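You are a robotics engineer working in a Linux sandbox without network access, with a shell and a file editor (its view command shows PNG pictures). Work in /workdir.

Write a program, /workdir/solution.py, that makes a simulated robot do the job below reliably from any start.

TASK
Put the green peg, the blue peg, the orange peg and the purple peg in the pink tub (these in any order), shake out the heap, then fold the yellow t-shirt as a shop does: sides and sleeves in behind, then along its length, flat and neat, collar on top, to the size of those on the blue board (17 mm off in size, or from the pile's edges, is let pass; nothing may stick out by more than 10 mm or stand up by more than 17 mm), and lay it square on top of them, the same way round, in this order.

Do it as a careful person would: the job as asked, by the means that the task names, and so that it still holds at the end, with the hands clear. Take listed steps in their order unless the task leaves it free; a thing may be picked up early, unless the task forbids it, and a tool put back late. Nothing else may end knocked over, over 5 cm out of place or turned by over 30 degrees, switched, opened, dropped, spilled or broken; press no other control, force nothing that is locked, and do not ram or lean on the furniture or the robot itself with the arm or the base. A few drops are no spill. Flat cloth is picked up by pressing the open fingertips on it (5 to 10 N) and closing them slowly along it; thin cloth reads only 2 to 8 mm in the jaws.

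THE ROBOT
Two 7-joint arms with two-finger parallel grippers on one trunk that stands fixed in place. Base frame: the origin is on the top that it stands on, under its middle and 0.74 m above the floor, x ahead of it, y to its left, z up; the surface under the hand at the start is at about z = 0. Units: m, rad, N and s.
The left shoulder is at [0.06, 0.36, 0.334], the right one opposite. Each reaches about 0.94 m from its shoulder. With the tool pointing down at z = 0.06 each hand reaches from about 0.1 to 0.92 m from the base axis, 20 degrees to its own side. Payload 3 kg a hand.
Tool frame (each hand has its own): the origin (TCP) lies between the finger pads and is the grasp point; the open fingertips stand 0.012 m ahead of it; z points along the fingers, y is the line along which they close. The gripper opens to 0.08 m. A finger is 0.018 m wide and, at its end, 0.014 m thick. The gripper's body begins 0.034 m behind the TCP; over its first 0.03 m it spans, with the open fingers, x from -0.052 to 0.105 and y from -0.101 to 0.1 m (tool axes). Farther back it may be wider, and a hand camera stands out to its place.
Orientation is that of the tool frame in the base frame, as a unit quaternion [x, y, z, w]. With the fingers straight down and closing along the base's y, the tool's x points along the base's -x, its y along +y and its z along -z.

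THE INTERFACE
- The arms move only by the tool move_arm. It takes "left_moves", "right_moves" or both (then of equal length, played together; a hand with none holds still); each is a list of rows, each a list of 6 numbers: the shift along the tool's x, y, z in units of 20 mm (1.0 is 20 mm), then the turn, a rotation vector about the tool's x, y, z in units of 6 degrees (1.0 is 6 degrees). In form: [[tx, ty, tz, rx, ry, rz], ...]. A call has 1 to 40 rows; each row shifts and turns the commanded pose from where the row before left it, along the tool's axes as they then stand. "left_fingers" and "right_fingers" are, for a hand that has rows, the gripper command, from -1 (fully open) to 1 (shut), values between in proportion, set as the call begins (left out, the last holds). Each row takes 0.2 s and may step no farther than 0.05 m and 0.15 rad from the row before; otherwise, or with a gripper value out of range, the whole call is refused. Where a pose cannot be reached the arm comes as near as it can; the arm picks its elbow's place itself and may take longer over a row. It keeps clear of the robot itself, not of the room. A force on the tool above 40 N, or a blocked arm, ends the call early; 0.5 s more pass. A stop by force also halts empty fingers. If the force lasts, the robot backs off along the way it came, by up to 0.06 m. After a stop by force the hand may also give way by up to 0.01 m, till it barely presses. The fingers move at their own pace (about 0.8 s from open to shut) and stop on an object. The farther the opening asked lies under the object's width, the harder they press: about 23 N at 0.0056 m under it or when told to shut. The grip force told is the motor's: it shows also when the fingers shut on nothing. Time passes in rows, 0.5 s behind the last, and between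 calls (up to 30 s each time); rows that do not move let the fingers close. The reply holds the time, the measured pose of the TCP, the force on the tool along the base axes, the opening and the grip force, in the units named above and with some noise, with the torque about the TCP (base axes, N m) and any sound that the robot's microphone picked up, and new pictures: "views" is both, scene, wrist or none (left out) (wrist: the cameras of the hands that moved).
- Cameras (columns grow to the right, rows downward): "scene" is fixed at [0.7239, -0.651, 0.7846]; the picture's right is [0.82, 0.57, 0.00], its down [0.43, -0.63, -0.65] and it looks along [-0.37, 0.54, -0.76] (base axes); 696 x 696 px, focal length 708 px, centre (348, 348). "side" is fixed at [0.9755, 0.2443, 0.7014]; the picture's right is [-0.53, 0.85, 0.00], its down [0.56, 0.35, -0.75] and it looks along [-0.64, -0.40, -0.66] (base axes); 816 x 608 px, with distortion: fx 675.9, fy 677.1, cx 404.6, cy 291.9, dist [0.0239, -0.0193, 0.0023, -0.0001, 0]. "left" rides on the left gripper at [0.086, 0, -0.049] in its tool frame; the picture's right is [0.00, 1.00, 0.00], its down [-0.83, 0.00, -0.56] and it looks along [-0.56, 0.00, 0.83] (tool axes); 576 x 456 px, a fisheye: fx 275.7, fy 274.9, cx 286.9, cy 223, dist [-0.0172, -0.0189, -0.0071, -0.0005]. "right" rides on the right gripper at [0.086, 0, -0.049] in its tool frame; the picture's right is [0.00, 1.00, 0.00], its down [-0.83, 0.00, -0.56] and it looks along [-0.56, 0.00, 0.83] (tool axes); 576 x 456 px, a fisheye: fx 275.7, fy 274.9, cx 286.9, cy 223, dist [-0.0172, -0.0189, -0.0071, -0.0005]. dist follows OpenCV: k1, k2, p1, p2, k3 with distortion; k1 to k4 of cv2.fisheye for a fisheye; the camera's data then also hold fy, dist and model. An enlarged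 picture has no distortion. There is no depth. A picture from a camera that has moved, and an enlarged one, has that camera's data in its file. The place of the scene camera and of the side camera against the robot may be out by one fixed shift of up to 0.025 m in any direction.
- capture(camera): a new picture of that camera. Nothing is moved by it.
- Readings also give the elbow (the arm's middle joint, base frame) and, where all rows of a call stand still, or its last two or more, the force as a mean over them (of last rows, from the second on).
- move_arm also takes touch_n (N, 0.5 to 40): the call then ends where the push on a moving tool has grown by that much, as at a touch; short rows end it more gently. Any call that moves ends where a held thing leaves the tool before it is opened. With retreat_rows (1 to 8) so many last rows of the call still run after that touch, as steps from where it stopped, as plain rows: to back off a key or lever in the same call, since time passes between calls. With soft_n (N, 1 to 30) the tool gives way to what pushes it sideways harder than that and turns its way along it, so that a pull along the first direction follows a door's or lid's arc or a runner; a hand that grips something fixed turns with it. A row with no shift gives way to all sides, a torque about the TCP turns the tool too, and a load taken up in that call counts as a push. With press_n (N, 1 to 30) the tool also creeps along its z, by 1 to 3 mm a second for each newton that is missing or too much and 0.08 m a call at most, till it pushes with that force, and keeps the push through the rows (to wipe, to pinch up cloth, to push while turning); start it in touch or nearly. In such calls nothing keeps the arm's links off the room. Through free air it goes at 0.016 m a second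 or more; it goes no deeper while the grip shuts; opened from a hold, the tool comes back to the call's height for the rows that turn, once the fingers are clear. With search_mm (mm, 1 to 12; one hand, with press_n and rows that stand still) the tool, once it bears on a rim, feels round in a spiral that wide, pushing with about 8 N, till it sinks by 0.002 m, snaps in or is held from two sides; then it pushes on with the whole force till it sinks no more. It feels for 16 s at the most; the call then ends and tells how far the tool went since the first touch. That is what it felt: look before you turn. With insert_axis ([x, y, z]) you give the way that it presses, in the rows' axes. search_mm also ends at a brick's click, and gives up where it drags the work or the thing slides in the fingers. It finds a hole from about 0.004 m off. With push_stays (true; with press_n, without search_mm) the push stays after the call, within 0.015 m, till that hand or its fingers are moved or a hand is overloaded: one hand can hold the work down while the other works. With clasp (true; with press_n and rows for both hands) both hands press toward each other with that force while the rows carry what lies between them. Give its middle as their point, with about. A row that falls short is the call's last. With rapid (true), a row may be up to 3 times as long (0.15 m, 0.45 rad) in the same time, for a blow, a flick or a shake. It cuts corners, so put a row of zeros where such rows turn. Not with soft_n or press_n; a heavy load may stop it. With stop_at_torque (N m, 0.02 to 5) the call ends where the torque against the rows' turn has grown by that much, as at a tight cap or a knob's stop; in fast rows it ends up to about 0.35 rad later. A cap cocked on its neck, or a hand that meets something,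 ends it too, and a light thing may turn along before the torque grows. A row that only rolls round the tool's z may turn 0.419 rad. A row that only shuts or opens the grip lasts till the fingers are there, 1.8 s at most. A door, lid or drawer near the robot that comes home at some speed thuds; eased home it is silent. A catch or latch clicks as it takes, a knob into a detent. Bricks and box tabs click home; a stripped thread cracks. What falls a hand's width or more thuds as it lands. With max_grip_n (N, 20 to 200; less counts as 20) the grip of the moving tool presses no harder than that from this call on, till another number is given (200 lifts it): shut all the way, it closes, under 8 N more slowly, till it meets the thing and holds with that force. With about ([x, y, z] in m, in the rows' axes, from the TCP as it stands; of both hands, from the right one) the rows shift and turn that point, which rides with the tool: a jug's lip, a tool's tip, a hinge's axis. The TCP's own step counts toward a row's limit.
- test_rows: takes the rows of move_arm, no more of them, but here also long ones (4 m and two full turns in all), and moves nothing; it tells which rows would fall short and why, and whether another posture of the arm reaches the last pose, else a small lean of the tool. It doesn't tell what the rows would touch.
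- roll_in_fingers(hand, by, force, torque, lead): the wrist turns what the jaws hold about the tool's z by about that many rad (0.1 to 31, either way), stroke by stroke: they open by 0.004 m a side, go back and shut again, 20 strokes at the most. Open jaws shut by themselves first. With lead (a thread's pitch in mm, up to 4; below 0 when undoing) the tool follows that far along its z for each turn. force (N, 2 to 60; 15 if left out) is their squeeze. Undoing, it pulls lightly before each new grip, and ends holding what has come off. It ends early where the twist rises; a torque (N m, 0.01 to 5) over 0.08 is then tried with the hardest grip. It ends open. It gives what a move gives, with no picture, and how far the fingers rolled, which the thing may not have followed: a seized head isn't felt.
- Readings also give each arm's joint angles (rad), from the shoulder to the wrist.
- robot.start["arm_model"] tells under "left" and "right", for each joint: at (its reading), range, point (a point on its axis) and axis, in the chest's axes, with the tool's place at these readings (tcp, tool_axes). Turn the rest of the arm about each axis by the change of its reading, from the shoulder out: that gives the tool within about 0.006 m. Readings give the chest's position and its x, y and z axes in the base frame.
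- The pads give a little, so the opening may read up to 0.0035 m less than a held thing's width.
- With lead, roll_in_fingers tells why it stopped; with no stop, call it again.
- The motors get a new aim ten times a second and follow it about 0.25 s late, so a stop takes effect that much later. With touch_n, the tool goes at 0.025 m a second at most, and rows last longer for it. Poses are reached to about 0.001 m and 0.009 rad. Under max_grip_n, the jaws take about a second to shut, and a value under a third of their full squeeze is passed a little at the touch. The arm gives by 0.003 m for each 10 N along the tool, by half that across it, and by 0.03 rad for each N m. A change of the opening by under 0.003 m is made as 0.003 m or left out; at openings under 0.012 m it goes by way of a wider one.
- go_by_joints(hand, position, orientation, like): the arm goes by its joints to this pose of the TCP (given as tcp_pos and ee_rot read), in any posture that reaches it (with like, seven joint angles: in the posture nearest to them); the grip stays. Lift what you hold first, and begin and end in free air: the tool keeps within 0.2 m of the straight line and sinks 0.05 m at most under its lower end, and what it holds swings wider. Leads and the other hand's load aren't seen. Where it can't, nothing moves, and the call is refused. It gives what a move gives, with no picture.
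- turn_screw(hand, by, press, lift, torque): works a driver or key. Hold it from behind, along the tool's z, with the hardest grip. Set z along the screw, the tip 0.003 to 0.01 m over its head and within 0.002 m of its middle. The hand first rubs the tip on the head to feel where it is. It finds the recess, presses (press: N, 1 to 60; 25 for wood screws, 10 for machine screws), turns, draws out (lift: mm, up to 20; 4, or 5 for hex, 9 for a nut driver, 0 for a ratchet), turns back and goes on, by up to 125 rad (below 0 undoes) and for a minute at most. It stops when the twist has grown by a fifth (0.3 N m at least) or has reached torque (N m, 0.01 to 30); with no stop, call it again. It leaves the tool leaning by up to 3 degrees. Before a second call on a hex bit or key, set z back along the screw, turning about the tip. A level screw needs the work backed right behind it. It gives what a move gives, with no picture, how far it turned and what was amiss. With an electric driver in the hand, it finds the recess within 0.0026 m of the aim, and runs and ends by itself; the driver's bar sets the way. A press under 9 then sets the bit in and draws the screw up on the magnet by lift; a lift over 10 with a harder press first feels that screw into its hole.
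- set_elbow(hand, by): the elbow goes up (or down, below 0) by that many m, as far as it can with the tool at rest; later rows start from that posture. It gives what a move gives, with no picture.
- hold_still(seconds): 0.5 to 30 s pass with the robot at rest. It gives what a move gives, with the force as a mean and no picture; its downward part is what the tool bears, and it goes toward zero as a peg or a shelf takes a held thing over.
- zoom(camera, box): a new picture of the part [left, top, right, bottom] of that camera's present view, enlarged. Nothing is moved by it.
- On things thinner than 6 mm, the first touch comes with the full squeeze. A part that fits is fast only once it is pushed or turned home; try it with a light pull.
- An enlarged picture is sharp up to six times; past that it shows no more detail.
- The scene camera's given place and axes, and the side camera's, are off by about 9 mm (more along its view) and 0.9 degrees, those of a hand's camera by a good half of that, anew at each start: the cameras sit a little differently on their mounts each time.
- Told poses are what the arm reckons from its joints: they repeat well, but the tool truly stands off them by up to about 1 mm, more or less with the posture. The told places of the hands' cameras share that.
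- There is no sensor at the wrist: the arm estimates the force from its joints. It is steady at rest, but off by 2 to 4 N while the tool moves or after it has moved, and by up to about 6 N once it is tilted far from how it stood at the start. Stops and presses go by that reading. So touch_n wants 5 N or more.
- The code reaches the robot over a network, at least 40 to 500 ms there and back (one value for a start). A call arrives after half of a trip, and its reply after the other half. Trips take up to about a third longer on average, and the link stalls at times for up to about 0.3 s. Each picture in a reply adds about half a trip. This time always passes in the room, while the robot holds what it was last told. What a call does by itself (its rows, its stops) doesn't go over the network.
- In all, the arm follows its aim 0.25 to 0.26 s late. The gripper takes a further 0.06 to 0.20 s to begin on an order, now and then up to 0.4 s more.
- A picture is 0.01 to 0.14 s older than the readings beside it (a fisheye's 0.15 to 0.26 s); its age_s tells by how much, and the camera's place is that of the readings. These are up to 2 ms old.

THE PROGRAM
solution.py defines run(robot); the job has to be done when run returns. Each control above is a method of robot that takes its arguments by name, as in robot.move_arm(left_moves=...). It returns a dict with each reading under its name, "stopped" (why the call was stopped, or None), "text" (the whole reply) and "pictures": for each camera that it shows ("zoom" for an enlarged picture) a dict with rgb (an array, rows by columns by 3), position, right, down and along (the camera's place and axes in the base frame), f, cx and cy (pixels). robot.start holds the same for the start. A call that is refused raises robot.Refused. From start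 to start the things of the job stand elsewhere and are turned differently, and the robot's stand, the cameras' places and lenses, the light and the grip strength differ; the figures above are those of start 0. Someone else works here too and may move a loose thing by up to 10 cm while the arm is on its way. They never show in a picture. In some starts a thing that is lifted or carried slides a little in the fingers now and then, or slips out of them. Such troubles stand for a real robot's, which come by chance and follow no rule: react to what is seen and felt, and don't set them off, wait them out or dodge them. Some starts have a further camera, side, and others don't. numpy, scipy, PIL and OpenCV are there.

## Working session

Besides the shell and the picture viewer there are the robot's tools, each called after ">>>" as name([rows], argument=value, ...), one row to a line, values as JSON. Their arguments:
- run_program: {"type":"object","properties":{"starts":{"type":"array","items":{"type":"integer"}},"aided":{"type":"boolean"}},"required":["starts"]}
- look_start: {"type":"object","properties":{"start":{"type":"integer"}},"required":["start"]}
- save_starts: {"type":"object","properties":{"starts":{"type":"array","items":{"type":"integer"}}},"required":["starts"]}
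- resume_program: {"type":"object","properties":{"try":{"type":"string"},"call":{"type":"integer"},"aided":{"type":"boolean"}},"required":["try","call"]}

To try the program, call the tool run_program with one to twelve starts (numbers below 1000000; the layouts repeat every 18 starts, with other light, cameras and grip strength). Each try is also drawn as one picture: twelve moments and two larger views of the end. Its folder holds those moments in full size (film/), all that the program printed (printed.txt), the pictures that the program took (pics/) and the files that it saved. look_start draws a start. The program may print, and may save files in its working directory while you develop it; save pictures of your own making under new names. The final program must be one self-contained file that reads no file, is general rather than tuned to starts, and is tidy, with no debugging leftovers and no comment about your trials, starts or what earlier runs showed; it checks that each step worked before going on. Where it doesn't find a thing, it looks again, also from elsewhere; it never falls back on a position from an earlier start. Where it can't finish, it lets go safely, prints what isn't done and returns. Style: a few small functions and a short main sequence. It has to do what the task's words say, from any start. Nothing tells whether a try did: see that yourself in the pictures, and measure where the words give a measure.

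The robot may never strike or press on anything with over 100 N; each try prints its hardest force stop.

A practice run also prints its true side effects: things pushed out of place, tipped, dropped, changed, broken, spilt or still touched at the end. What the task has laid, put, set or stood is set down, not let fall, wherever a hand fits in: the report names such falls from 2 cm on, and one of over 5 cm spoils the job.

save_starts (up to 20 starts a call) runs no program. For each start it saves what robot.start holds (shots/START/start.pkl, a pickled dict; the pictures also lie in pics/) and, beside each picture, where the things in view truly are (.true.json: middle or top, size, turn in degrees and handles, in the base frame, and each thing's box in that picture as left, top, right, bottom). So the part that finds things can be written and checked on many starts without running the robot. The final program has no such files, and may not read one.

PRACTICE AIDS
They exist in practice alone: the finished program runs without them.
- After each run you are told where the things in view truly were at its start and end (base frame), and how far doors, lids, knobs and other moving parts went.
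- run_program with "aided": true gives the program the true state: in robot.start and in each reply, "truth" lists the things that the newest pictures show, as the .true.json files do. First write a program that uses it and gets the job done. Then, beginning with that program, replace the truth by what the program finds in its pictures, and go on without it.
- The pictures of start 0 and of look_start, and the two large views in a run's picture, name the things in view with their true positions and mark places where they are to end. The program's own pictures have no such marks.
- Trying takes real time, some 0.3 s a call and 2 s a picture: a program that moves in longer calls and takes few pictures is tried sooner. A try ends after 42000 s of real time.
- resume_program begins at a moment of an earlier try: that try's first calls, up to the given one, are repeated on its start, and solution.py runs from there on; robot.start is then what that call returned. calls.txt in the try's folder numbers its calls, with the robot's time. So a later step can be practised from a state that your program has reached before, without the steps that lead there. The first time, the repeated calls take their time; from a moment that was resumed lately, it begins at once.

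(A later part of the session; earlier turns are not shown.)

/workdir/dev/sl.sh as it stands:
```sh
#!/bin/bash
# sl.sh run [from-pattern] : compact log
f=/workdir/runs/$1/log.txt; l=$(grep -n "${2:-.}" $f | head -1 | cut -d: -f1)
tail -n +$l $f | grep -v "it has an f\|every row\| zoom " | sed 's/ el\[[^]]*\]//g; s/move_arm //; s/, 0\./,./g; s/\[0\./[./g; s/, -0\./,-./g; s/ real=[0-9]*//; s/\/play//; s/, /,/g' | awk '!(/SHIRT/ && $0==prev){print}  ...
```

```bash
cd /workdir; dev/sl.sh 020_start219 "NEXT fold_first" | cut -c1-700
```

```text
   NEXT fold_first_side yaw 44.0 len 0.446 middle [ 0.37  -0.075] front True Site(hem=array([.536,.081]),yaw=45,middle=array([ 0.38043651,-.07456349]))
77 ready/go/travel t=232.1  | l32 [.4565,.1296,.0989] [-136,0,0] F[1.5,.7,-1.1] g0.0502 0.0 | r32 [.1748,-.1408,.0992] [-136,-21,-4] F[.8,-.9,-1.7] g0.0505 0.0
78 test_rows plan_logged/approach/ready/shortfall t=None 
   PLAN #1 lack 0.000 cost 2 cpu 0.1
       left [[.456,.13,.1,-136,0,0],[.456,.13,.012,-136,0,0],[.467,.119,.06,-136,0,0],[.54,.044,.16,-136,0,0],[.47,.115,.06,-136,0,0],[.446,.14,.026,-136,0,25],[.415,.172,.026,-136,0,25],[.415,.172,.12,-136,0,0]]
       right [[.174,-.143,.1,224,-21,-4],[.174,-.143,.012,224,-17,0],[.185,-.153,.06,224,-21,0],[.258,-.229,.16,224,-25,0],[.188,-.157,.06,223,-21,-7],[.165,-.133,.026,223,-18,15],[.133,-.1,.026,221,-18,11],[.133,-.1,.12,223,-19,-9]]
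79 fold_first_side/pinch/follow t=235.6  | l5 [.4565,.1296,.0145] [-136,0,0] F[-1.4,1.8,11.0] g0.0505 0.0 | r5 [.1741,-.1426,.0165] [-136,-17,0] F[-2.8,-2.2,18.6] g0.0505 0.0
80 fold_first_side/pinch/shut t=236.5 stopped in row 1 (right hand): the force on the tool passed its limit at 56 N (the readings are from after the stop); the commanded pose is now the measured one | l3 [.4572,.1297,.0151] [-136,0,0] F[-0.3,.8,-.8] g0.0224 0.0 | r3 [.1749,-.1416,.0164] [-136,-17,1] F[.6,-2.4,13.8] g0.0197 2.0
       ['stops so far: 1,the hardest at 56 N','stopped in row 1 (right hand): the force on the tool passed its limit at 56 N (the readings are from after the stop); the commanded pose is now the measured one']
      SHIRT {'centre': [.36,-.084,.005],'corners': [[.629,-.036,.002],[.425,.166,.005],[.134,.007,.01],[.382,-.315,.012]],'top_z': 0.027,'own_corners': [[.629,-.036,.002],[.425,.166,.005],[.151,.002,.011],[.413,-.255,.006]],'lies_open': 0.91,'neck': [.215,-.222,.002]}
81 fold_first_side/pinch/shut t=238.0  | l3 [.4574,.1297,.0148] [-136,0,0] F[-0.6,.7,1.5] g0.0043 7.8 | r3 [.175,-.142,.0169] [-136,-17,0] F[-0.1,-.3,2.0] g0.0035 27.2
       ['stops so far: 1,the hardest at 56 N']
      SHIRT {'centre': [.357,-.081,.005],'corners': [[.624,-.032,.002],[.433,.162,.005],[.134,.004,.004],[.377,-.309,.011]],'top_z': 0.029,'own_corners': [[.624,-.032,.002],[.433,.162,.005],[.147,-.003,.009],[.412,-.253,.006]],'lies_open': 0.88,'neck': [.21,-.217,.002]}
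82 lay_down/lay_down/follow t=241.9  | l14 [.4466,.1404,.0256] [-136,0,25] F[.1,1.9,-.5] g0.0043 8.0 | r14 [.1648,-.1319,.0252] [-138,-18,15] F[1.2,.0,-.5] g0.0035 27.0
       ['stops so far: 1,the hardest at 56 N']
83 lay_down/lay_down/follow t=244.9  | l12 [.4144,.1728,.1207] [-136,0,0] F[.0,.6,-1.1] g0.0162 0.0 | r12 [.1328,-.101,.1202] [-136,-19,-10] F[-0.8,.6,-2.2] g0.0157 0.1
       ['stops so far: 1,the hardest at 56 N']
84 look/go/travel t=251.8  | l31 [.3017,.66,.3186] [0,0,0] F[1.9,.6,-1.0] g0.0162 0.0 | r31 [.4356,-.0115,.4234] [43,22,0] F[-0.8,-.6,-1.4] g0.0157 0.1
       ['stops so far: 1,the hardest at 56 N']
      SHIRT {'centre': [.364,-.089,.006],'corners': [[.617,-.026,.002],[.442,.157,.002],[.148,-.137,.01],[.369,-.301,.011]],'top_z': 0.032,'own_corners': [[.617,-.026,.002],[.463,.132,.002],[.296,-.168,.006],[.412,-.251,.006]],'lies_open': 0.73,'neck': [.204,-.207,.002]}
   NEXT fold_second_side yaw 44.8 len 0.446 middle [ 0.383 -0.084] front True Site(hem=array([.536,.081]),yaw=45,middle=array([ 0.38043651,-.07456349]))
86 ready/go/travel t=259.5  | l22 [.556,.0273,.101] [-136,0,0] F[.4,1.2,-1.5] g0.0502 0.1 | r22 [.2772,-.2475,.1002] [34,29,-27] F[-2.3,.6,.5] g0.0497 0.1
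       ['stops so far: 1,the hardest at 56 N']
87 test_rows plan_logged/approach/ready/shortfall t=None 
   PLAN #1 lack 0.000 cost 4 cpu 0.1
       left [[.558,.028,.1,-135,0,0],[.558,.028,.012,-135,0,0],[.547,.039,.06,-135,0,1],[.464,.124,.16,-135,-1,6],[.534,.053,.06,-135,-4,20],[.558,.028,.026,-135,-5,1],[.589,-.004,.026,-135,-6,3],[.589,-.004,.12,-135,-3,15]]
       right [[.277,-.248,.1,34,29,-27],[.277,-.248,.012,45,16,0],[.267,-.238,.06,43,21,-2],[.183,-.153,.16,43,25,21],[.253,-.224,.06,45,21,-1],[.277,-.248,.026,44,13,23],[.309,-.28,.026,44,8,21],[.309,-.28,.12,43,17,1]]
88 fold_second_side/pinch/follow t=262.3 stopped in row 8 (right hand): the force on the tool passed its limit at 50 N (the readings are from after the stop); the commanded pose is now the measured one | l8 [.5588,.0274,.0149] [-136,0,0] F[.0,.2,.2] g0.0502 0.1 | r8 [.2776,-.2484,.0165] [45,15,0] F[2.9,-.2,10.4] g0.0494 0.1
       ['stops so far: 2,the hardest at 56 N','stopped in row 8 (right hand): the force on the tool passed its limit at 50 N (the readings are from after the stop); the commanded pose is now the measured one']
89 fold_shirt/let_go/follow t=263.5  | l3 [.5581,.0287,.1492] [-136,0,0] F[.2,.7,-1.2] g0.0502 0.0
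       ['stops so far: 2,the hardest at 56 N']
90 fold_shirt/let_go/follow t=264.8  | r3 [.2772,-.2478,.1494] [45,15,0] F[-0.9,-1.3,-1.4] g0.0497 0.0
       ['stops so far: 2,the hardest at 56 N']
91 look/go/travel t=269.6  | l21 [.3003,.6606,.3208] [0,0,0] F[1.2,.2,-2.0] g0.0502 0.0 | r21 [.4383,-.012,.4206] [43,22,0] F[2.0,-.4,-.9] g0.0497 0.1
       ['stops so far: 2,the hardest at 56 N']
      SHIRT {'centre': [.364,-.089,.006],'corners': [[.617,-.027,.002],[.442,.156,.002],[.148,-.137,.01],[.369,-.301,.009]],'top_z': 0.032,'own_corners': [[.617,-.027,.002],[.464,.132,.001],[.296,-.168,.006],[.412,-.251,.006]],'lies_open': 0.73,'neck': [.204,-.207,.002]}
   NEXT fold_second_side yaw 44.9 len 0.446 middle [ 0.383 -0.084] front True Site(hem=array([.536,.081]),yaw=45,middle=array([ 0.38043651,-.07456349]))
93 ready/go/travel t=276.9  | l22 [.5567,.0288,.0969] [-135,0,0] F[.7,1.5,-.6] g0.0502 0.0 | r22 [.2778,-.247,.1007] [35,29,-27] F[-1.0,.8,-1.5] g0.0497 0.1
       ['stops so far: 2,the hardest at 56 N']
94 test_rows plan_logged/approach/ready/shortfall t=None 
   PLAN #1 lack 0.000 cost 4 cpu 0.0
       left [[.558,.028,.1,-135,0,0],[.558,.028,.012,-135,0,0],[.547,.039,.06,-135,0,1],[.464,.124,.16,-135,-1,6],[.534,.053,.06,-135,-4,20],[.558,.028,.026,-135,-5,1],[.589,-.004,.026,-135,-6,3],[.589,-.004,.12,-135,-3,16]]
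       right [[.279,-.247,.1,35,28,-27],[.279,-.247,.012,45,15,0],[.268,-.236,.06,43,20,-2],[.185,-.151,.16,43,24,21],[.255,-.223,.06,44,20,0],[.279,-.247,.026,44,12,22],[.31,-.279,.026,44,8,20],[.31,-.279,.12,43,17,0]]
95 fold_second_side/pinch/follow t=279.8 stopped in row 8 (right hand): the force on the tool passed its limit at 57 N (the readings are from after the stop); the commanded pose is now the measured one | l8 [.5587,.0278,.0151] [-135,0,0] F[.7,.7,.3] g0.0502 0.0 | r8 [.2794,-.2463,.0169] [45,15,0] F[1.5,-.5,1.2] g0.0497 0.1
       ['stops so far: 3,the hardest at 57 N','stopped in row 8 (right hand): the force on the tool passed its limit at 57 N (the readings are from after the stop); the commanded pose is now the measured one']
96 fold_shirt/let_go/follow t=281.1  | l3 [.5579,.0278,.1493] [-135,0,0] F[1.4,.4,-.7] g0.0502 0.0
       ['stops so far: 3,the hardest at 57 N']
97 fold_shirt/let_go/follow t=282.3  | r3 [.2796,-.2456,.15] [45,15,0] F[.5,.8,-2.3] g0.0497 0.1
       ['stops so far: 3,the hardest at 57 N']
98 look/go/travel t=287.2  | l21 [.2991,.6609,.3186] [0,0,0] F[.8,.3,-1.1] g0.0502 0.0 | r21 [.4377,-.0133,.421] [43,22,0] F[-0.1,-.8,-.1] g0.0497 0.0
       ['stops so far: 3,the hardest at 57 N']
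   NEXT fold_second_side yaw 45.0 len 0.446 middle [ 0.383 -0.085] front True Site(hem=array([.536,.081]),yaw=45,middle=array([ 0.38043651,-.07456349]))
100 ready/go/travel t=293.8  | l22 [.5544,.0249,.0976] [-135,-1,0] F[.7,.9,-1.0] g0.0502 0.0 | r22 [.2777,-.2466,.1003] [34,29,-28] F[-1.6,1.4,-1.3] g0.0497 0.0
       ['stops so far: 3,the hardest at 57 N']
101 test_rows plan_logged/approach/ready/shortfall t=None 
   PLAN #1 lack 0.000 cost 4 cpu 0.0
       left [[.557,.026,.1,-135,0,0],[.557,.026,.012,-135,0,0],[.547,.037,.06,-135,0,1],[.463,.122,.16,-135,-1,6],[.533,.051,.06,-135,-4,20],[.557,.026,.026,-135,-5,2],[.589,-.006,.026,-135,-6,4],[.589,-.006,.12,-135,-3,15]]
       right [[.279,-.247,.1,34,29,-28],[.279,-.247,.012,45,15,0],[.268,-.236,.06,43,20,-2],[.185,-.151,.16,43,24,21],[.255,-.223,.06,44,21,-1],[.279,-.247,.026,44,12,22],[.31,-.279,.026,44,8,20],[.31,-.279,.12,43,17,0]]
102 fold_second_side/pinch/follow t=296.4  | l9 [.5582,.0265,.0146] [-135,0,0] F[-1.7,1.7,4.3] g0.0502 0.1 | r9 [.279,-.2469,.0168] [45,15,0] F[-2.2,-.6,7.8] g0.0494 0.0
       ['stops so far: 3,the hardest at 57 N']
103 fold_second_side/pinch/shut t=297.4 stopped in row 1 (right hand): the force on the tool passed its limit at 51 N (the readings are from after the stop); the commanded pose is now the measured one | l3 [.5587,.0265,.015] [-135,0,0] F[.1,.3,1.7] g0.0402 0.3 | r3 [.279,-.246,.0169] [45,15,0] F[-0.2,1.0,4.9] g0.0175 0.0
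       ['stops so far: 4,the hardest at 57 N','stopped in row 1 (right hand): the force on the tool passed its limit at 51 N (the readings are from after the stop); the commanded pose is now the measured one']
      SHIRT {'centre': [.366,-.09,.007],'corners': [[.616,-.022,.003],[.444,.155,.002],[.153,-.147,.009],[.358,-.295,.009]],'top_z': 0.032,'own_corners': [[.616,-.022,.003],[.465,.131,.001],[.299,-.169,.008],[.411,-.251,.006]],'lies_open': 0.73,'neck': [.213,-.215,.002]}
104 fold_second_side/pinch/shut t=298.9  | l3 [.559,.0261,.0155] [-135,0,0] F[.5,.4,.5] g0.0038 27.3 | r3 [.2792,-.2462,.017] [45,15,0] F[-1.5,-.2,3.1] g0.0043 8.3
       ['stops so far: 4,the hardest at 57 N']
      SHIRT {'centre': [.369,-.093,.007],'corners': [[.604,-.007,.012],[.455,.147,.008],[.159,-.152,.01],[.367,-.291,.007]],'top_z': 0.032,'own_corners': [[.604,-.007,.012],[.474,.124,.001],[.303,-.171,.008],[.411,-.251,.006]],'lies_open': 0.68,'neck': [.218,-.221,.002]}
105 lay_down/lay_down/follow t=302.4  | l13 [.5571,.0264,.0247] [-136,-5,2] F[.8,.2,-.3] g0.0038 27.1 | r13 [.2789,-.2473,.0256] [44,12,22] F[-0.5,-.3,-2.6] g0.0041 7.8
       ['stops so far: 4,the hardest at 57 N']
106 lay_down/lay_down/follow t=305.3  | l11 [.5882,-.0046,.1201] [-135,-3,16] F[.6,.3,-.7] g0.0157 0.1 | r11 [.3101,-.2788,.1198] [43,17,0] F[.4,.3,-3.0] g0.0162 0.1
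       ['stops so far: 4,the hardest at 57 N']
```

```bash
cd /workdir; ls runs/020_start202/pics/*.png | tail -14; ls runs/020_start207/pics/*.png | tail -8; ls runs/020_start211/pics/*.png | tail -8; cat dev/sheet.py
```

```text
runs/020_start202/pics/122_right.png
runs/020_start202/pics/123_zoom.png
runs/020_start202/pics/124_left.png
runs/020_start202/pics/124_right.png
runs/020_start202/pics/126_zoom.png
runs/020_start202/pics/130_left.png
runs/020_start202/pics/130_right.png
runs/020_start202/pics/130_scene.png
runs/020_start202/pics/132_left.png
runs/020_start202/pics/132_right.png
runs/020_start202/pics/132_scene.png
runs/020_start202/pics/133_left.png
runs/020_start202/pics/133_right.png
runs/020_start202/pics/133_scene.png
runs/020_start207/pics/119_right.png
runs/020_start207/pics/121_zoom.png
runs/020_start207/pics/126_left.png
runs/020_start207/pics/126_right.png
runs/020_start207/pics/126_scene.png
runs/020_start207/pics/128_left.png
runs/020_start207/pics/128_right.png
runs/020_start207/pics/128_scene.png
runs/020_start211/pics/118_right.png
runs/020_start211/pics/119_zoom.png
runs/020_start211/pics/120_left.png
runs/020_start211/pics/120_right.png
runs/020_start211/pics/122_zoom.png
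runs/020_start211/pics/126_left.png
runs/020_start211/pics/126_right.png
runs/020_start211/pics/126_scene.png
import sys,cv2,numpy as np,glob,os
# usage: sheet.py out cols height files...
out,cols,H=sys.argv[1],int(sys.argv[2]),int(sys.argv[3]); ims=[]
for f in sys.argv[4:]:
    im=cv2.imread(f)
    if im is None: print('missing',f); continue
    im=cv2.resize(im,(int(im.shape[1]*H/im.shape[0]),H),interpolation=cv2.INTER_AREA)
    p=f.split('/'); lab=(p[-3].split('_')[0]+' ' if len(p)>2 and p[-2] in('pics','film') else (p[-2]+' ' if len(p)>1 else ''))+p[-1][:-4]
    cv2.putText(im,lab,(3,14),0,.45,(0,0,0),3); cv2.putText(im,lab,(3,14),0,.45,(255,255,255),1); ims.append(im)
rows=[np.hstack(ims[i:i+cols]) for i in range(0,len(ims),cols)]
W=max(r.shape[1] for r in rows)
cv2.imwrite(out,np.vstack([np.pad(r,((0,0),(0,W-r.shape[1]),(0,0))) for r in rows]),[1,90])
```

```bash
cd /workdir; for s in 207 211 198; do echo == $s; dev/sl.sh 020_start$s "NEXT stack" | grep -v "^  File\|^    [a-z~]\|\^\^\|~~" | cut -c1-800; done
```

```text
== 207
   NEXT stack yaw 49.8 len 0.452 middle [ 0.386 -0.018] front True Site(hem=array([.554,.135]),yaw=50,middle=array([ 0.41258673,-.03352978]))
92 look/go/travel t=281.8  | l11 [.3,.6597,.3209] [0,0,0] F[-0.1,.2,2.7] g0.0156 0.0 | r11 [.3489,.2499,.342] [-18,22,0] F[-0.9,-1.0,-.1] g0.0159 0.0
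      SHIRT {'centre': [.376,-.033,.009],'corners': [[.591,.087,.013],[.452,.2,.011],[.193,-.124,.015],[.324,-.236,.011]],'top_z': 0.027,'own_corners': [[.538,.127,.002],[.49,.166,.002],[.334,-.119,.011],[.333,-.126,.013]],'lies_open': 0.51,'neck': [.259,-.193,.002]}
   PILE [.2612 0.2757] [.228 0.19 ] 47.3 TRUE ([.259,.276,.039],139.0)
94 ready/go/travel t=291.4  | l28 [.3288,.0265,.1029] [-39,-17,-1] F[.5,.1,-.4] g0.0654 0.1 | r28 [.4421,-.0676,.1001] [141,-18,0] F[1.0,-.9,-.9] g0.0648 0.0
95 set_elbow plan_logged/approach/ready/raise_elbows t=293.0 
       ['right hand out of reach,approached as far as the arm can: row 1']
96 test_rows plan_logged/approach/ready/shortfall t=None 
   PLAN #1 lack 0.000 cost 3 cpu 2.0
       left [[.326,.027,.1,-39,-17,0],[.326,.027,.012,-39,-14,0],[.326,.027,.08,-39,-17,0],[.326,.027,.3,-38,-15,0],[.227,.134,.297,-34,8,-24],[.127,.24,.294,-39,51,-42],[.129,.242,.254,-39,55,-42],[.164,.28,.207,-40,46,-42],[.198,.317,.16,-41,36,-45],[.233,.354,.112,-42,26,-46],[.263,.387,.085,-42,23,-47],[.291,.417,.085,-43,21,-47],[.291,.417,.172,-43,20,-47]]
       right [[.441,-.067,.1,141,-18,0],[.441,-.067,.012,141,-18,0],[.441,-.067,.08,141,-18,0],[.441,-.067,.3,140,-21,0],[.339,.036,.297,137,-32,-6],[.236,.14,.294,136,-47,-9],[.238,.142,.254,137,-50,-8],[.273,.179,.207,137,-40,-10],[.307,.216,.16,136,-30,-12],[.342,.254,.112,136,-28,-11],[.372,.287,.085,137,-26,-10],[.399,.316,.085,137,-26,-10],[.436,.282,.172,137,-25,-9]]
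97 stack/pinch/follow t=295.0  | l5 [.3271,.0277,.0169] [-40,-14,0] F[.0,-1.7,7.5] g0.0654 0.0 | r5 [.4413,-.0668,.0171] [141,-18,0] F[-2.3,-.5,6.1] g0.0648 0.1
98 stack/pinch/shut t=298.7  | l3 [.3272,.0276,.0169] [-40,-14,0] F[-0.7,-.2,7.7] g0.006 25.0 | r3 [.442,-.0665,.0169] [141,-18,0] F[-0.1,.5,6.8] g0.006 25.8
      SHIRT {'centre': [.38,-.029,.008],'corners': [[.578,.063,.004],[.432,.18,.004],[.212,-.103,.019],[.345,-.213,.011]],'top_z': 0.038,'own_corners': [[.527,.103,.002],[.466,.152,.002],[.35,-.099,.011],[.349,-.106,.013]],'lies_open': 0.46,'neck': [.279,-.171,.002]}
99 fold_shirt/stack/follow t=304.1  | l20 [.1266,.2399,.2921] [-39,50,-42] F[1.8,.2,3.6] g0.0057 24.5 | r20 [.2349,.1401,.2927] [136,-47,-8] F[-1.5,.5,-1.7] g0.0057 24.9
100 stack/lay_down/follow t=305.0  | l1 [.1297,.2425,.2539] [-39,55,-42] F[1.7,.5,3.2] g0.0057 24.6 | r1 [.2381,.1424,.2548] [138,-50,-8] F[-2.5,-1.1,-1.4] g0.0057 25.7
      SHIRT {'centre': [.167,.199,.171],'corners': [[.264,.182,.067],[.137,.289,.083],[.052,.203,.102],[.204,.123,.084]],'top_z': 0.275,'own_corners': [[.216,.182,.06],[.1,.266,.074],[.119,.235,.094],[.168,.212,.124]],'lies_open': 0.12,'neck': [.177,.174,.067]}
Traceback (most recent call last):
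TimeoutError: watchdog

== 211
   NEXT stack yaw 47.3 len 0.448 middle [ 0.39  -0.042] front True Site(hem=array([.572,.099]),yaw=45,middle=array([ 0.41643651,-.05656349]))
96 look/go/travel t=280.1  | l11 [.3002,.66,.3206] [0,0,0] F[.5,.0,-1.1] g0.0163 0.1 | r11 [.3335,.2552,.3434] [13,22,0] F[1.7,-.1,-.8] g0.0163 0.1
       ['stops so far: 1,the hardest at 62 N']
      SHIRT {'centre': [.379,-.054,.008],'corners': [[.605,.053,.004],[.467,.177,.018],[.189,-.127,.005],[.325,-.257,.01]],'top_z': 0.026,'own_corners': [[.552,.096,.002],[.492,.141,.002],[.334,-.158,.001],[.288,-.123,.005]],'lies_open': 0.54,'neck': [.251,-.206,.002]}
   PILE [.2456 0.2353] [.238 0.198] 69.4 TRUE ([.237,.233,.039],161.0)
98 ready/go/travel t=289.1  | l26 [.3377,.0198,.0993] [-42,-10,0] F[.9,-.4,.9] g0.0452 0.0 | r26 [.4557,-.0854,.0992] [138,-24,0] F[2.3,-3.6,.0] g0.0452 0.1
       ['stops so far: 1,the hardest at 62 N']
99 test_rows plan_logged/approach/ready/shortfall t=None 
   PLAN #1 lack 0.001 cost 35 cpu 2.4
       left [[.339,.02,.1,-42,-10,0],[.339,.02,.012,-42,6,0],[.339,.02,.08,-42,-11,-1],[.339,.02,.3,-43,-16,1],[.234,.084,.307,-33,2,-19],[.129,.149,.314,-27,29,-31],[.13,.151,.274,-25,51,-38],[.15,.205,.22,-34,59,-53],[.171,.259,.166,-33,46,-57],[.191,.313,.112,-29,36,-49],[.207,.355,.08,-25,36,-45],[.221,.393,.08,-22,29,-45],[.221,.393,.172,-21,22,-46]]
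       right [[.455,-.086,.1,138,-24,0],[.455,-.086,.012,138,-23,0],[.455,-.086,.08,138,-24,0],[.455,-.086,.3,137,-20,-1],[.365,.004,.307,146,-27,-9],[.276,.094,.314,140,-48,-29],[.277,.097,.274,137,-55,-36],[.297,.15,.22,149,-51,-30],[.317,.204,.166,153,-38,-22],[.337,.258,.112,154,-33,-18],[.353,.3,.08,157,-30,-15],[.367,.338,.08,158,-28,-13],[.414,.32,.172,159,-25,-10]]
100 stack/pinch/follow t=290.8  | l5 [.3394,.0196,.0169] [-42,6,0] F[-0.4,1.5,13.2] g0.0452 0.0 | r5 [.4554,-.0846,.0178] [138,-23,0] F[-1.6,-1.8,8.6] g0.0452 0.0
       ['stops so far: 1,the hardest at 62 N']
101 stack/pinch/shut t=293.4  | l3 [.3407,.019,.017] [-42,5,0] F[.5,2.0,12.7] g0.006 13.7 | r3 [.456,-.0841,.0179] [138,-23,0] F[1.8,-1.2,7.8] g0.0058 20.5
       ['stops so far: 1,the hardest at 62 N']
      SHIRT {'centre': [.384,-.051,.007],'corners': [[.597,.037,.007],[.45,.165,.019],[.203,-.111,.006],[.338,-.242,.01]],'top_z': 0.031,'own_corners': [[.545,.079,.002],[.476,.131,.002],[.346,-.144,.001],[.301,-.108,.005]],'lies_open': 0.5,'neck': [.265,-.19,.002]}
102 fold_shirt/stack/follow t=297.8  | l18 [.1282,.1479,.3128] [-26,29,-31] F[1.3,-.4,-2.1] g0.0051 22.1 | r18 [.2727,.0925,.3111] [140,-48,-29] F[-0.6,.3,-.8] g0.0054 19.9
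       ['stops so far: 1,the hardest at 62 N']
Traceback (most recent call last):
TimeoutError: watchdog

== 198
   NEXT stack yaw 47.7 len 0.451 middle [ 0.383 -0.026] front True Site(hem=array([.563,.108]),yaw=45,middle=array([ 0.40743651,-.04756349]))
95 look/go/travel t=281.4  | l11 [.3003,.6607,.3202] [0,0,0] F[-0.1,.8,-.3] g0.0163 0.1 | r11 [.3508,.2269,.3417] [-19,22,0] F[-0.7,.6,-.4] g0.016 0.1
      SHIRT {'centre': [.376,-.038,.009],'corners': [[.595,.072,.008],[.467,.19,.017],[.184,-.096,.009],[.312,-.236,.014]],'top_z': 0.032,'own_corners': [[.543,.112,.002],[.497,.143,.002],[.326,-.116,.004],[.345,-.137,.008]],'lies_open': 0.51,'neck': [.242,-.185,.002]}
   PILE [.2628 0.2556] [.228 0.19 ] 43.2 TRUE ([.262,.258,.039],135.0)
97 ready/go/travel t=288.8  | l28 [.3313,.0258,.0998] [-43,-13,0] F[.7,-.4,-.2] g0.0551 0.0 | r28 [.4399,-.0766,.099] [137,-20,0] F[-0.1,1.3,.1] g0.0547 0.1
98 test_rows plan_logged/approach/ready/shortfall t=None 
   PLAN #1 lack 0.000 cost 2 cpu 0.5
       left [[.33,.026,.1,-43,-12,0],[.33,.026,.012,-43,-8,0],[.33,.026,.08,-43,-12,0],[.33,.026,.3,-43,-17,-1],[.228,.128,.3,-43,1,-26],[.126,.23,.3,-51,45,-49],[.128,.232,.26,-51,45,-50],[.166,.268,.21,-51,37,-50],[.205,.304,.161,-48,27,-50],[.243,.34,.112,-47,22,-49],[.276,.371,.085,-47,20,-48],[.305,.398,.085,-47,19,-48],[.305,.398,.172,-47,18,-47]]
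       right [[.44,-.077,.1,137,-19,0],[.44,-.077,.012,137,-21,0],[.44,-.077,.08,137,-20,0],[.44,-.077,.3,136,-21,-1],[.334,.022,.3,133,-30,-7],[.229,.121,.3,131,-37,-13],[.231,.123,.26,132,-37,-13],[.269,.159,.21,132,-32,-12],[.308,.195,.161,133,-28,-11],[.346,.231,.112,133,-25,-9],[.379,.261,.085,133,-25,-9],[.408,.289,.085,133,-24,-9],[.442,.252,.172,133,-24,-9]]
99 stack/pinch/follow t=290.6  | l5 [.3298,.0266,.0154] [-43,-8,0] F[.0,-.1,3.6] g0.0551 0.2 | r5 [.4401,-.0766,.0175] [137,-21,0] F[-1.6,.6,4.2] g0.0547 0.1
100 stack/pinch/shut t=296.6  | l3 [.3297,.0268,.0154] [-44,-8,0] F[1.5,.0,5.0] g0.0065 6.7 | r3 [.4405,-.0763,.0173] [137,-21,0] F[.7,-.4,4.8] g0.0065 13.9
      SHIRT {'centre': [.379,-.036,.009],'corners': [[.582,.053,.012],[.452,.17,.027],[.198,-.084,.01],[.332,-.22,.016]],'top_z': 0.032,'own_corners': [[.534,.091,.002],[.48,.129,.002],[.337,-.104,.004],[.36,-.123,.007]],'lies_open': 0.47,'neck': [.261,-.17,.002]}
Traceback (most recent call last):
TimeoutError: watchdog
```

```bash
cd /workdir; R=runs/020_start; python3 dev/sheet.py dev/v/a.jpg 3 560 ${R}202/pics/130_scene.png ${R}202/pics/132_scene.png ${R}202/pics/133_scene.png ${R}202/pics/132_left.png ${R}202/pics/132_right.png ${R}202/pics/133_right.png ${R}207/pics/128_scene.png ${R}207/pics/128_left.png ${R}207/pics/128_right.png
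```

```text
(no output)
```

View /workdir/dev/v/a.jpg

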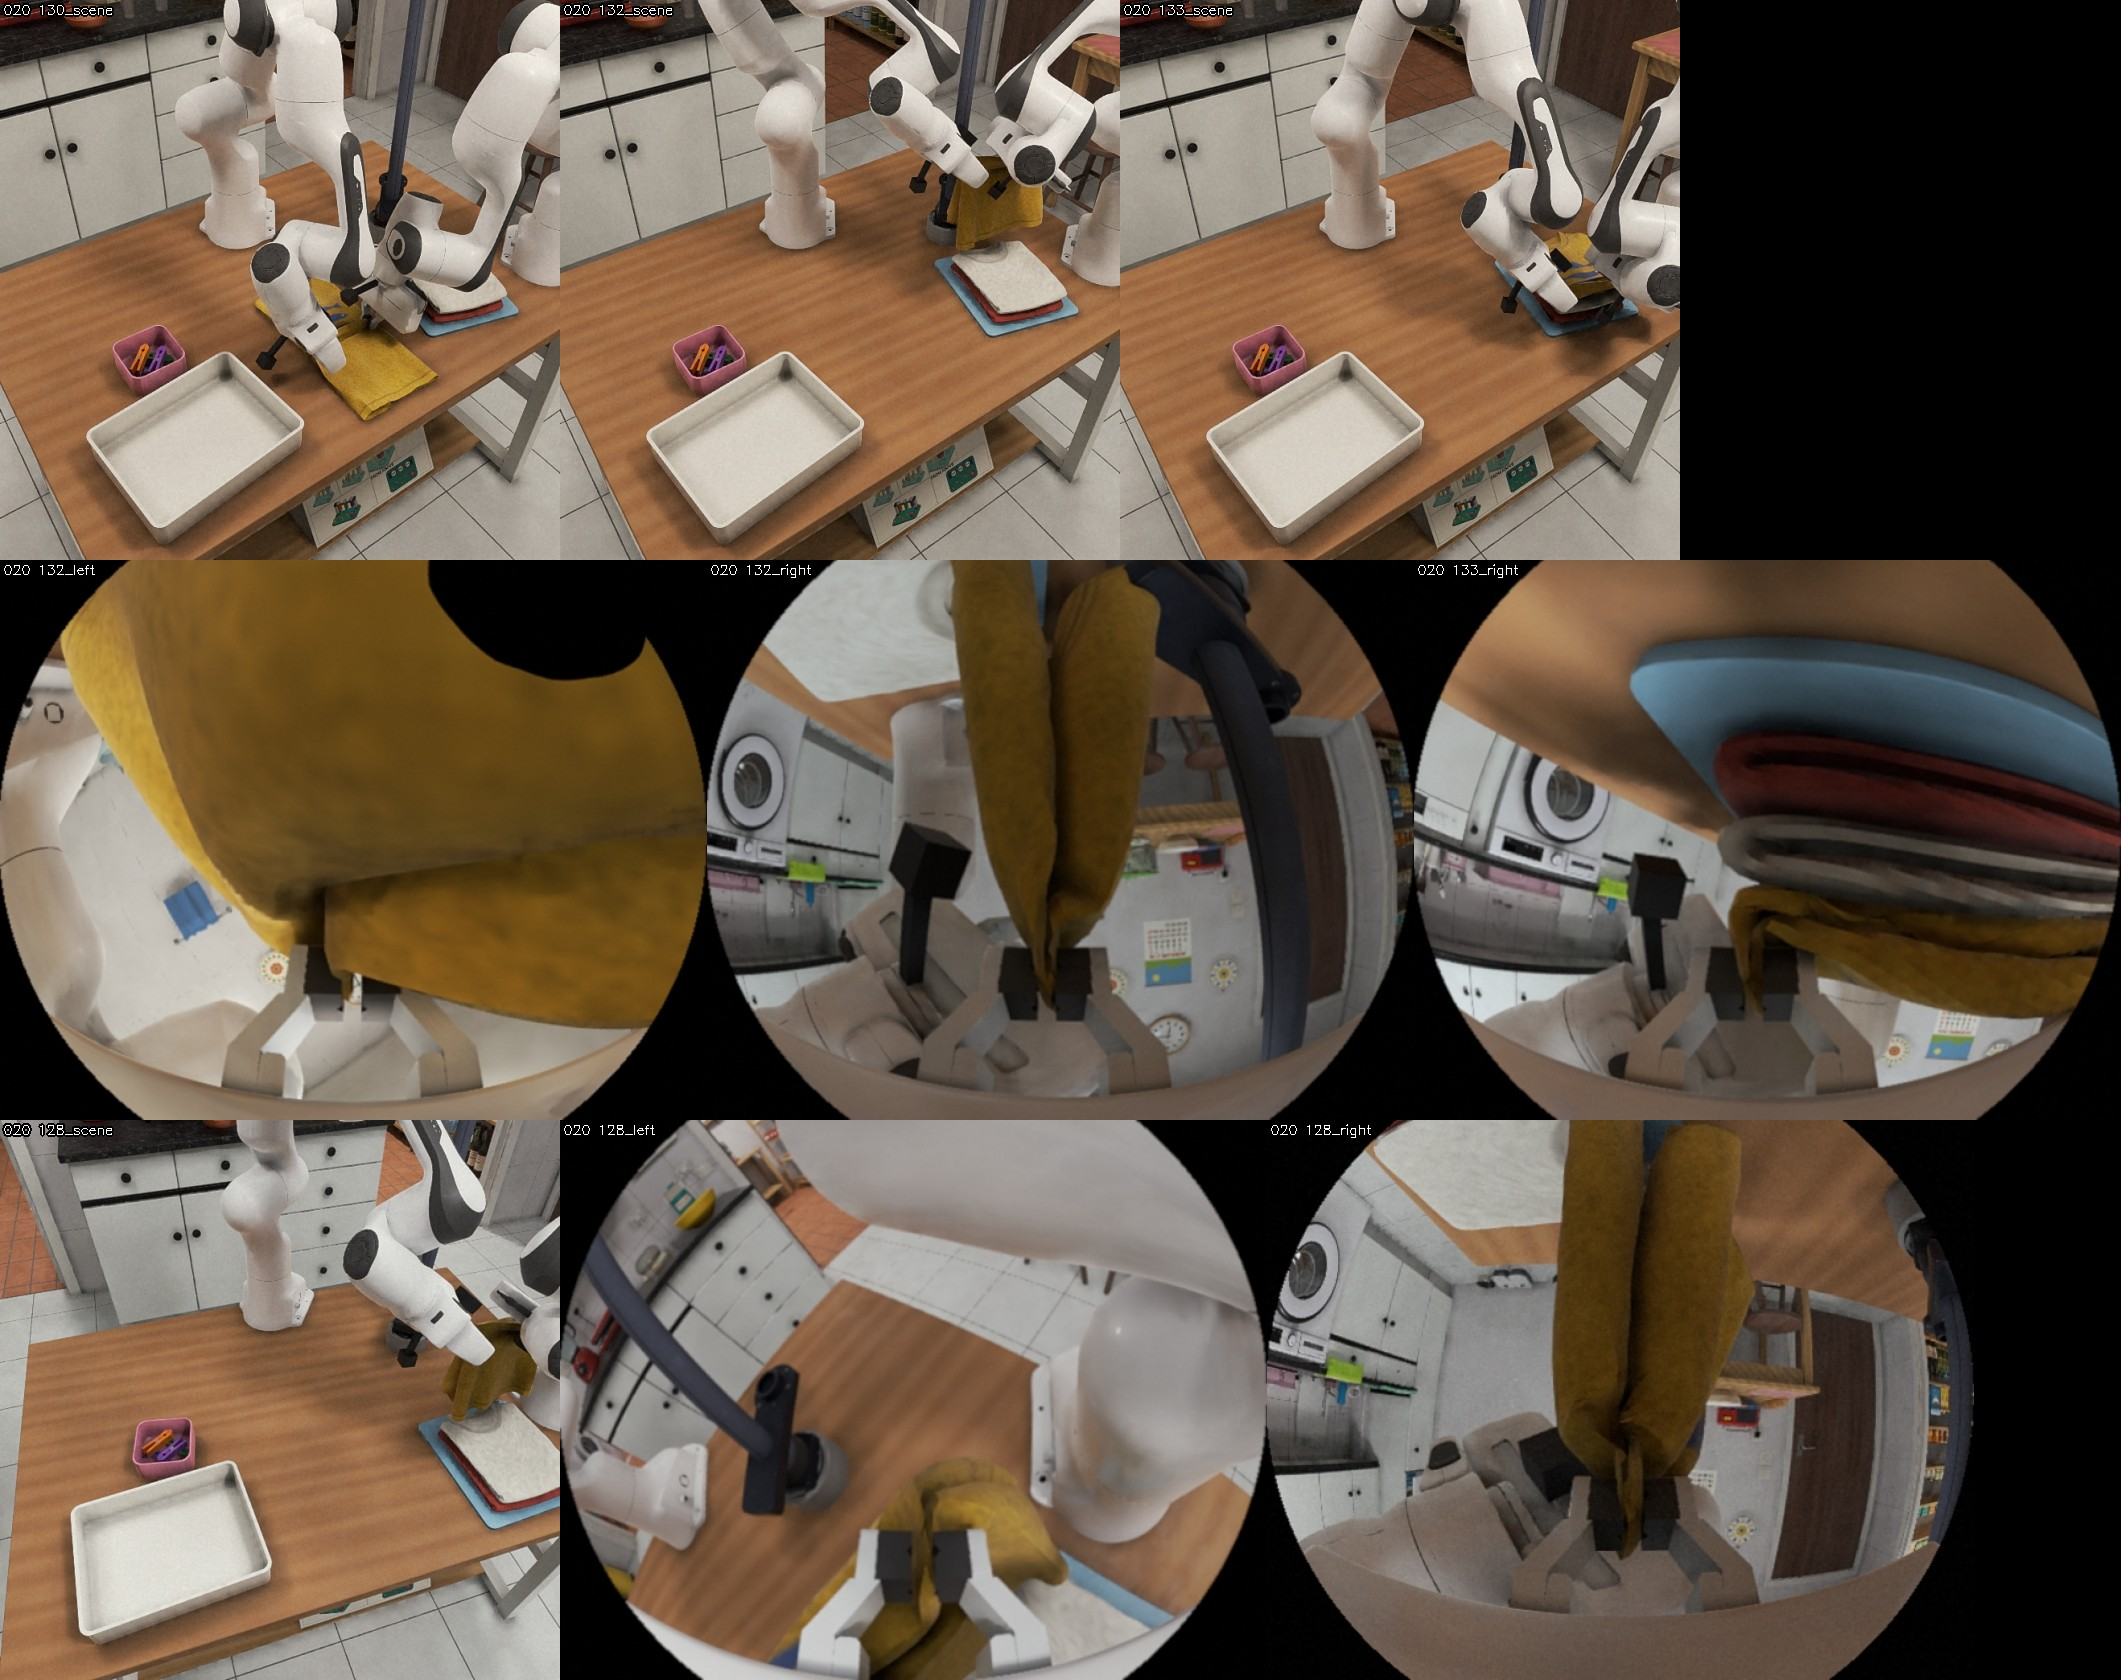

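```bash
cd /workdir; R=runs/020_start; ls ${R}202/film | tail -5; python3 - <<'E'
import cv2,glob,numpy as np
R='/workdir/runs/020_start'
ims=[]
for s in (202,207,211):
    im=cv2.imread(R+f'{s}/film.png'); print(im.shape)
    h=im.shape[0]; ims.append(im[int(h*0.55):])
W=min(i.shape[1] for i in ims)
cv2.imwrite('dev/v/a.jpg',np.vstack([i[:,:W] for i in ims]),[1,88])
E
```

```text
07_174s.png
08_214s.png
09_262s.png
10_294s.png
11_304s.png
(1000, 1280, 3)
(1000, 1280, 3)
(1000, 1280, 3)
```

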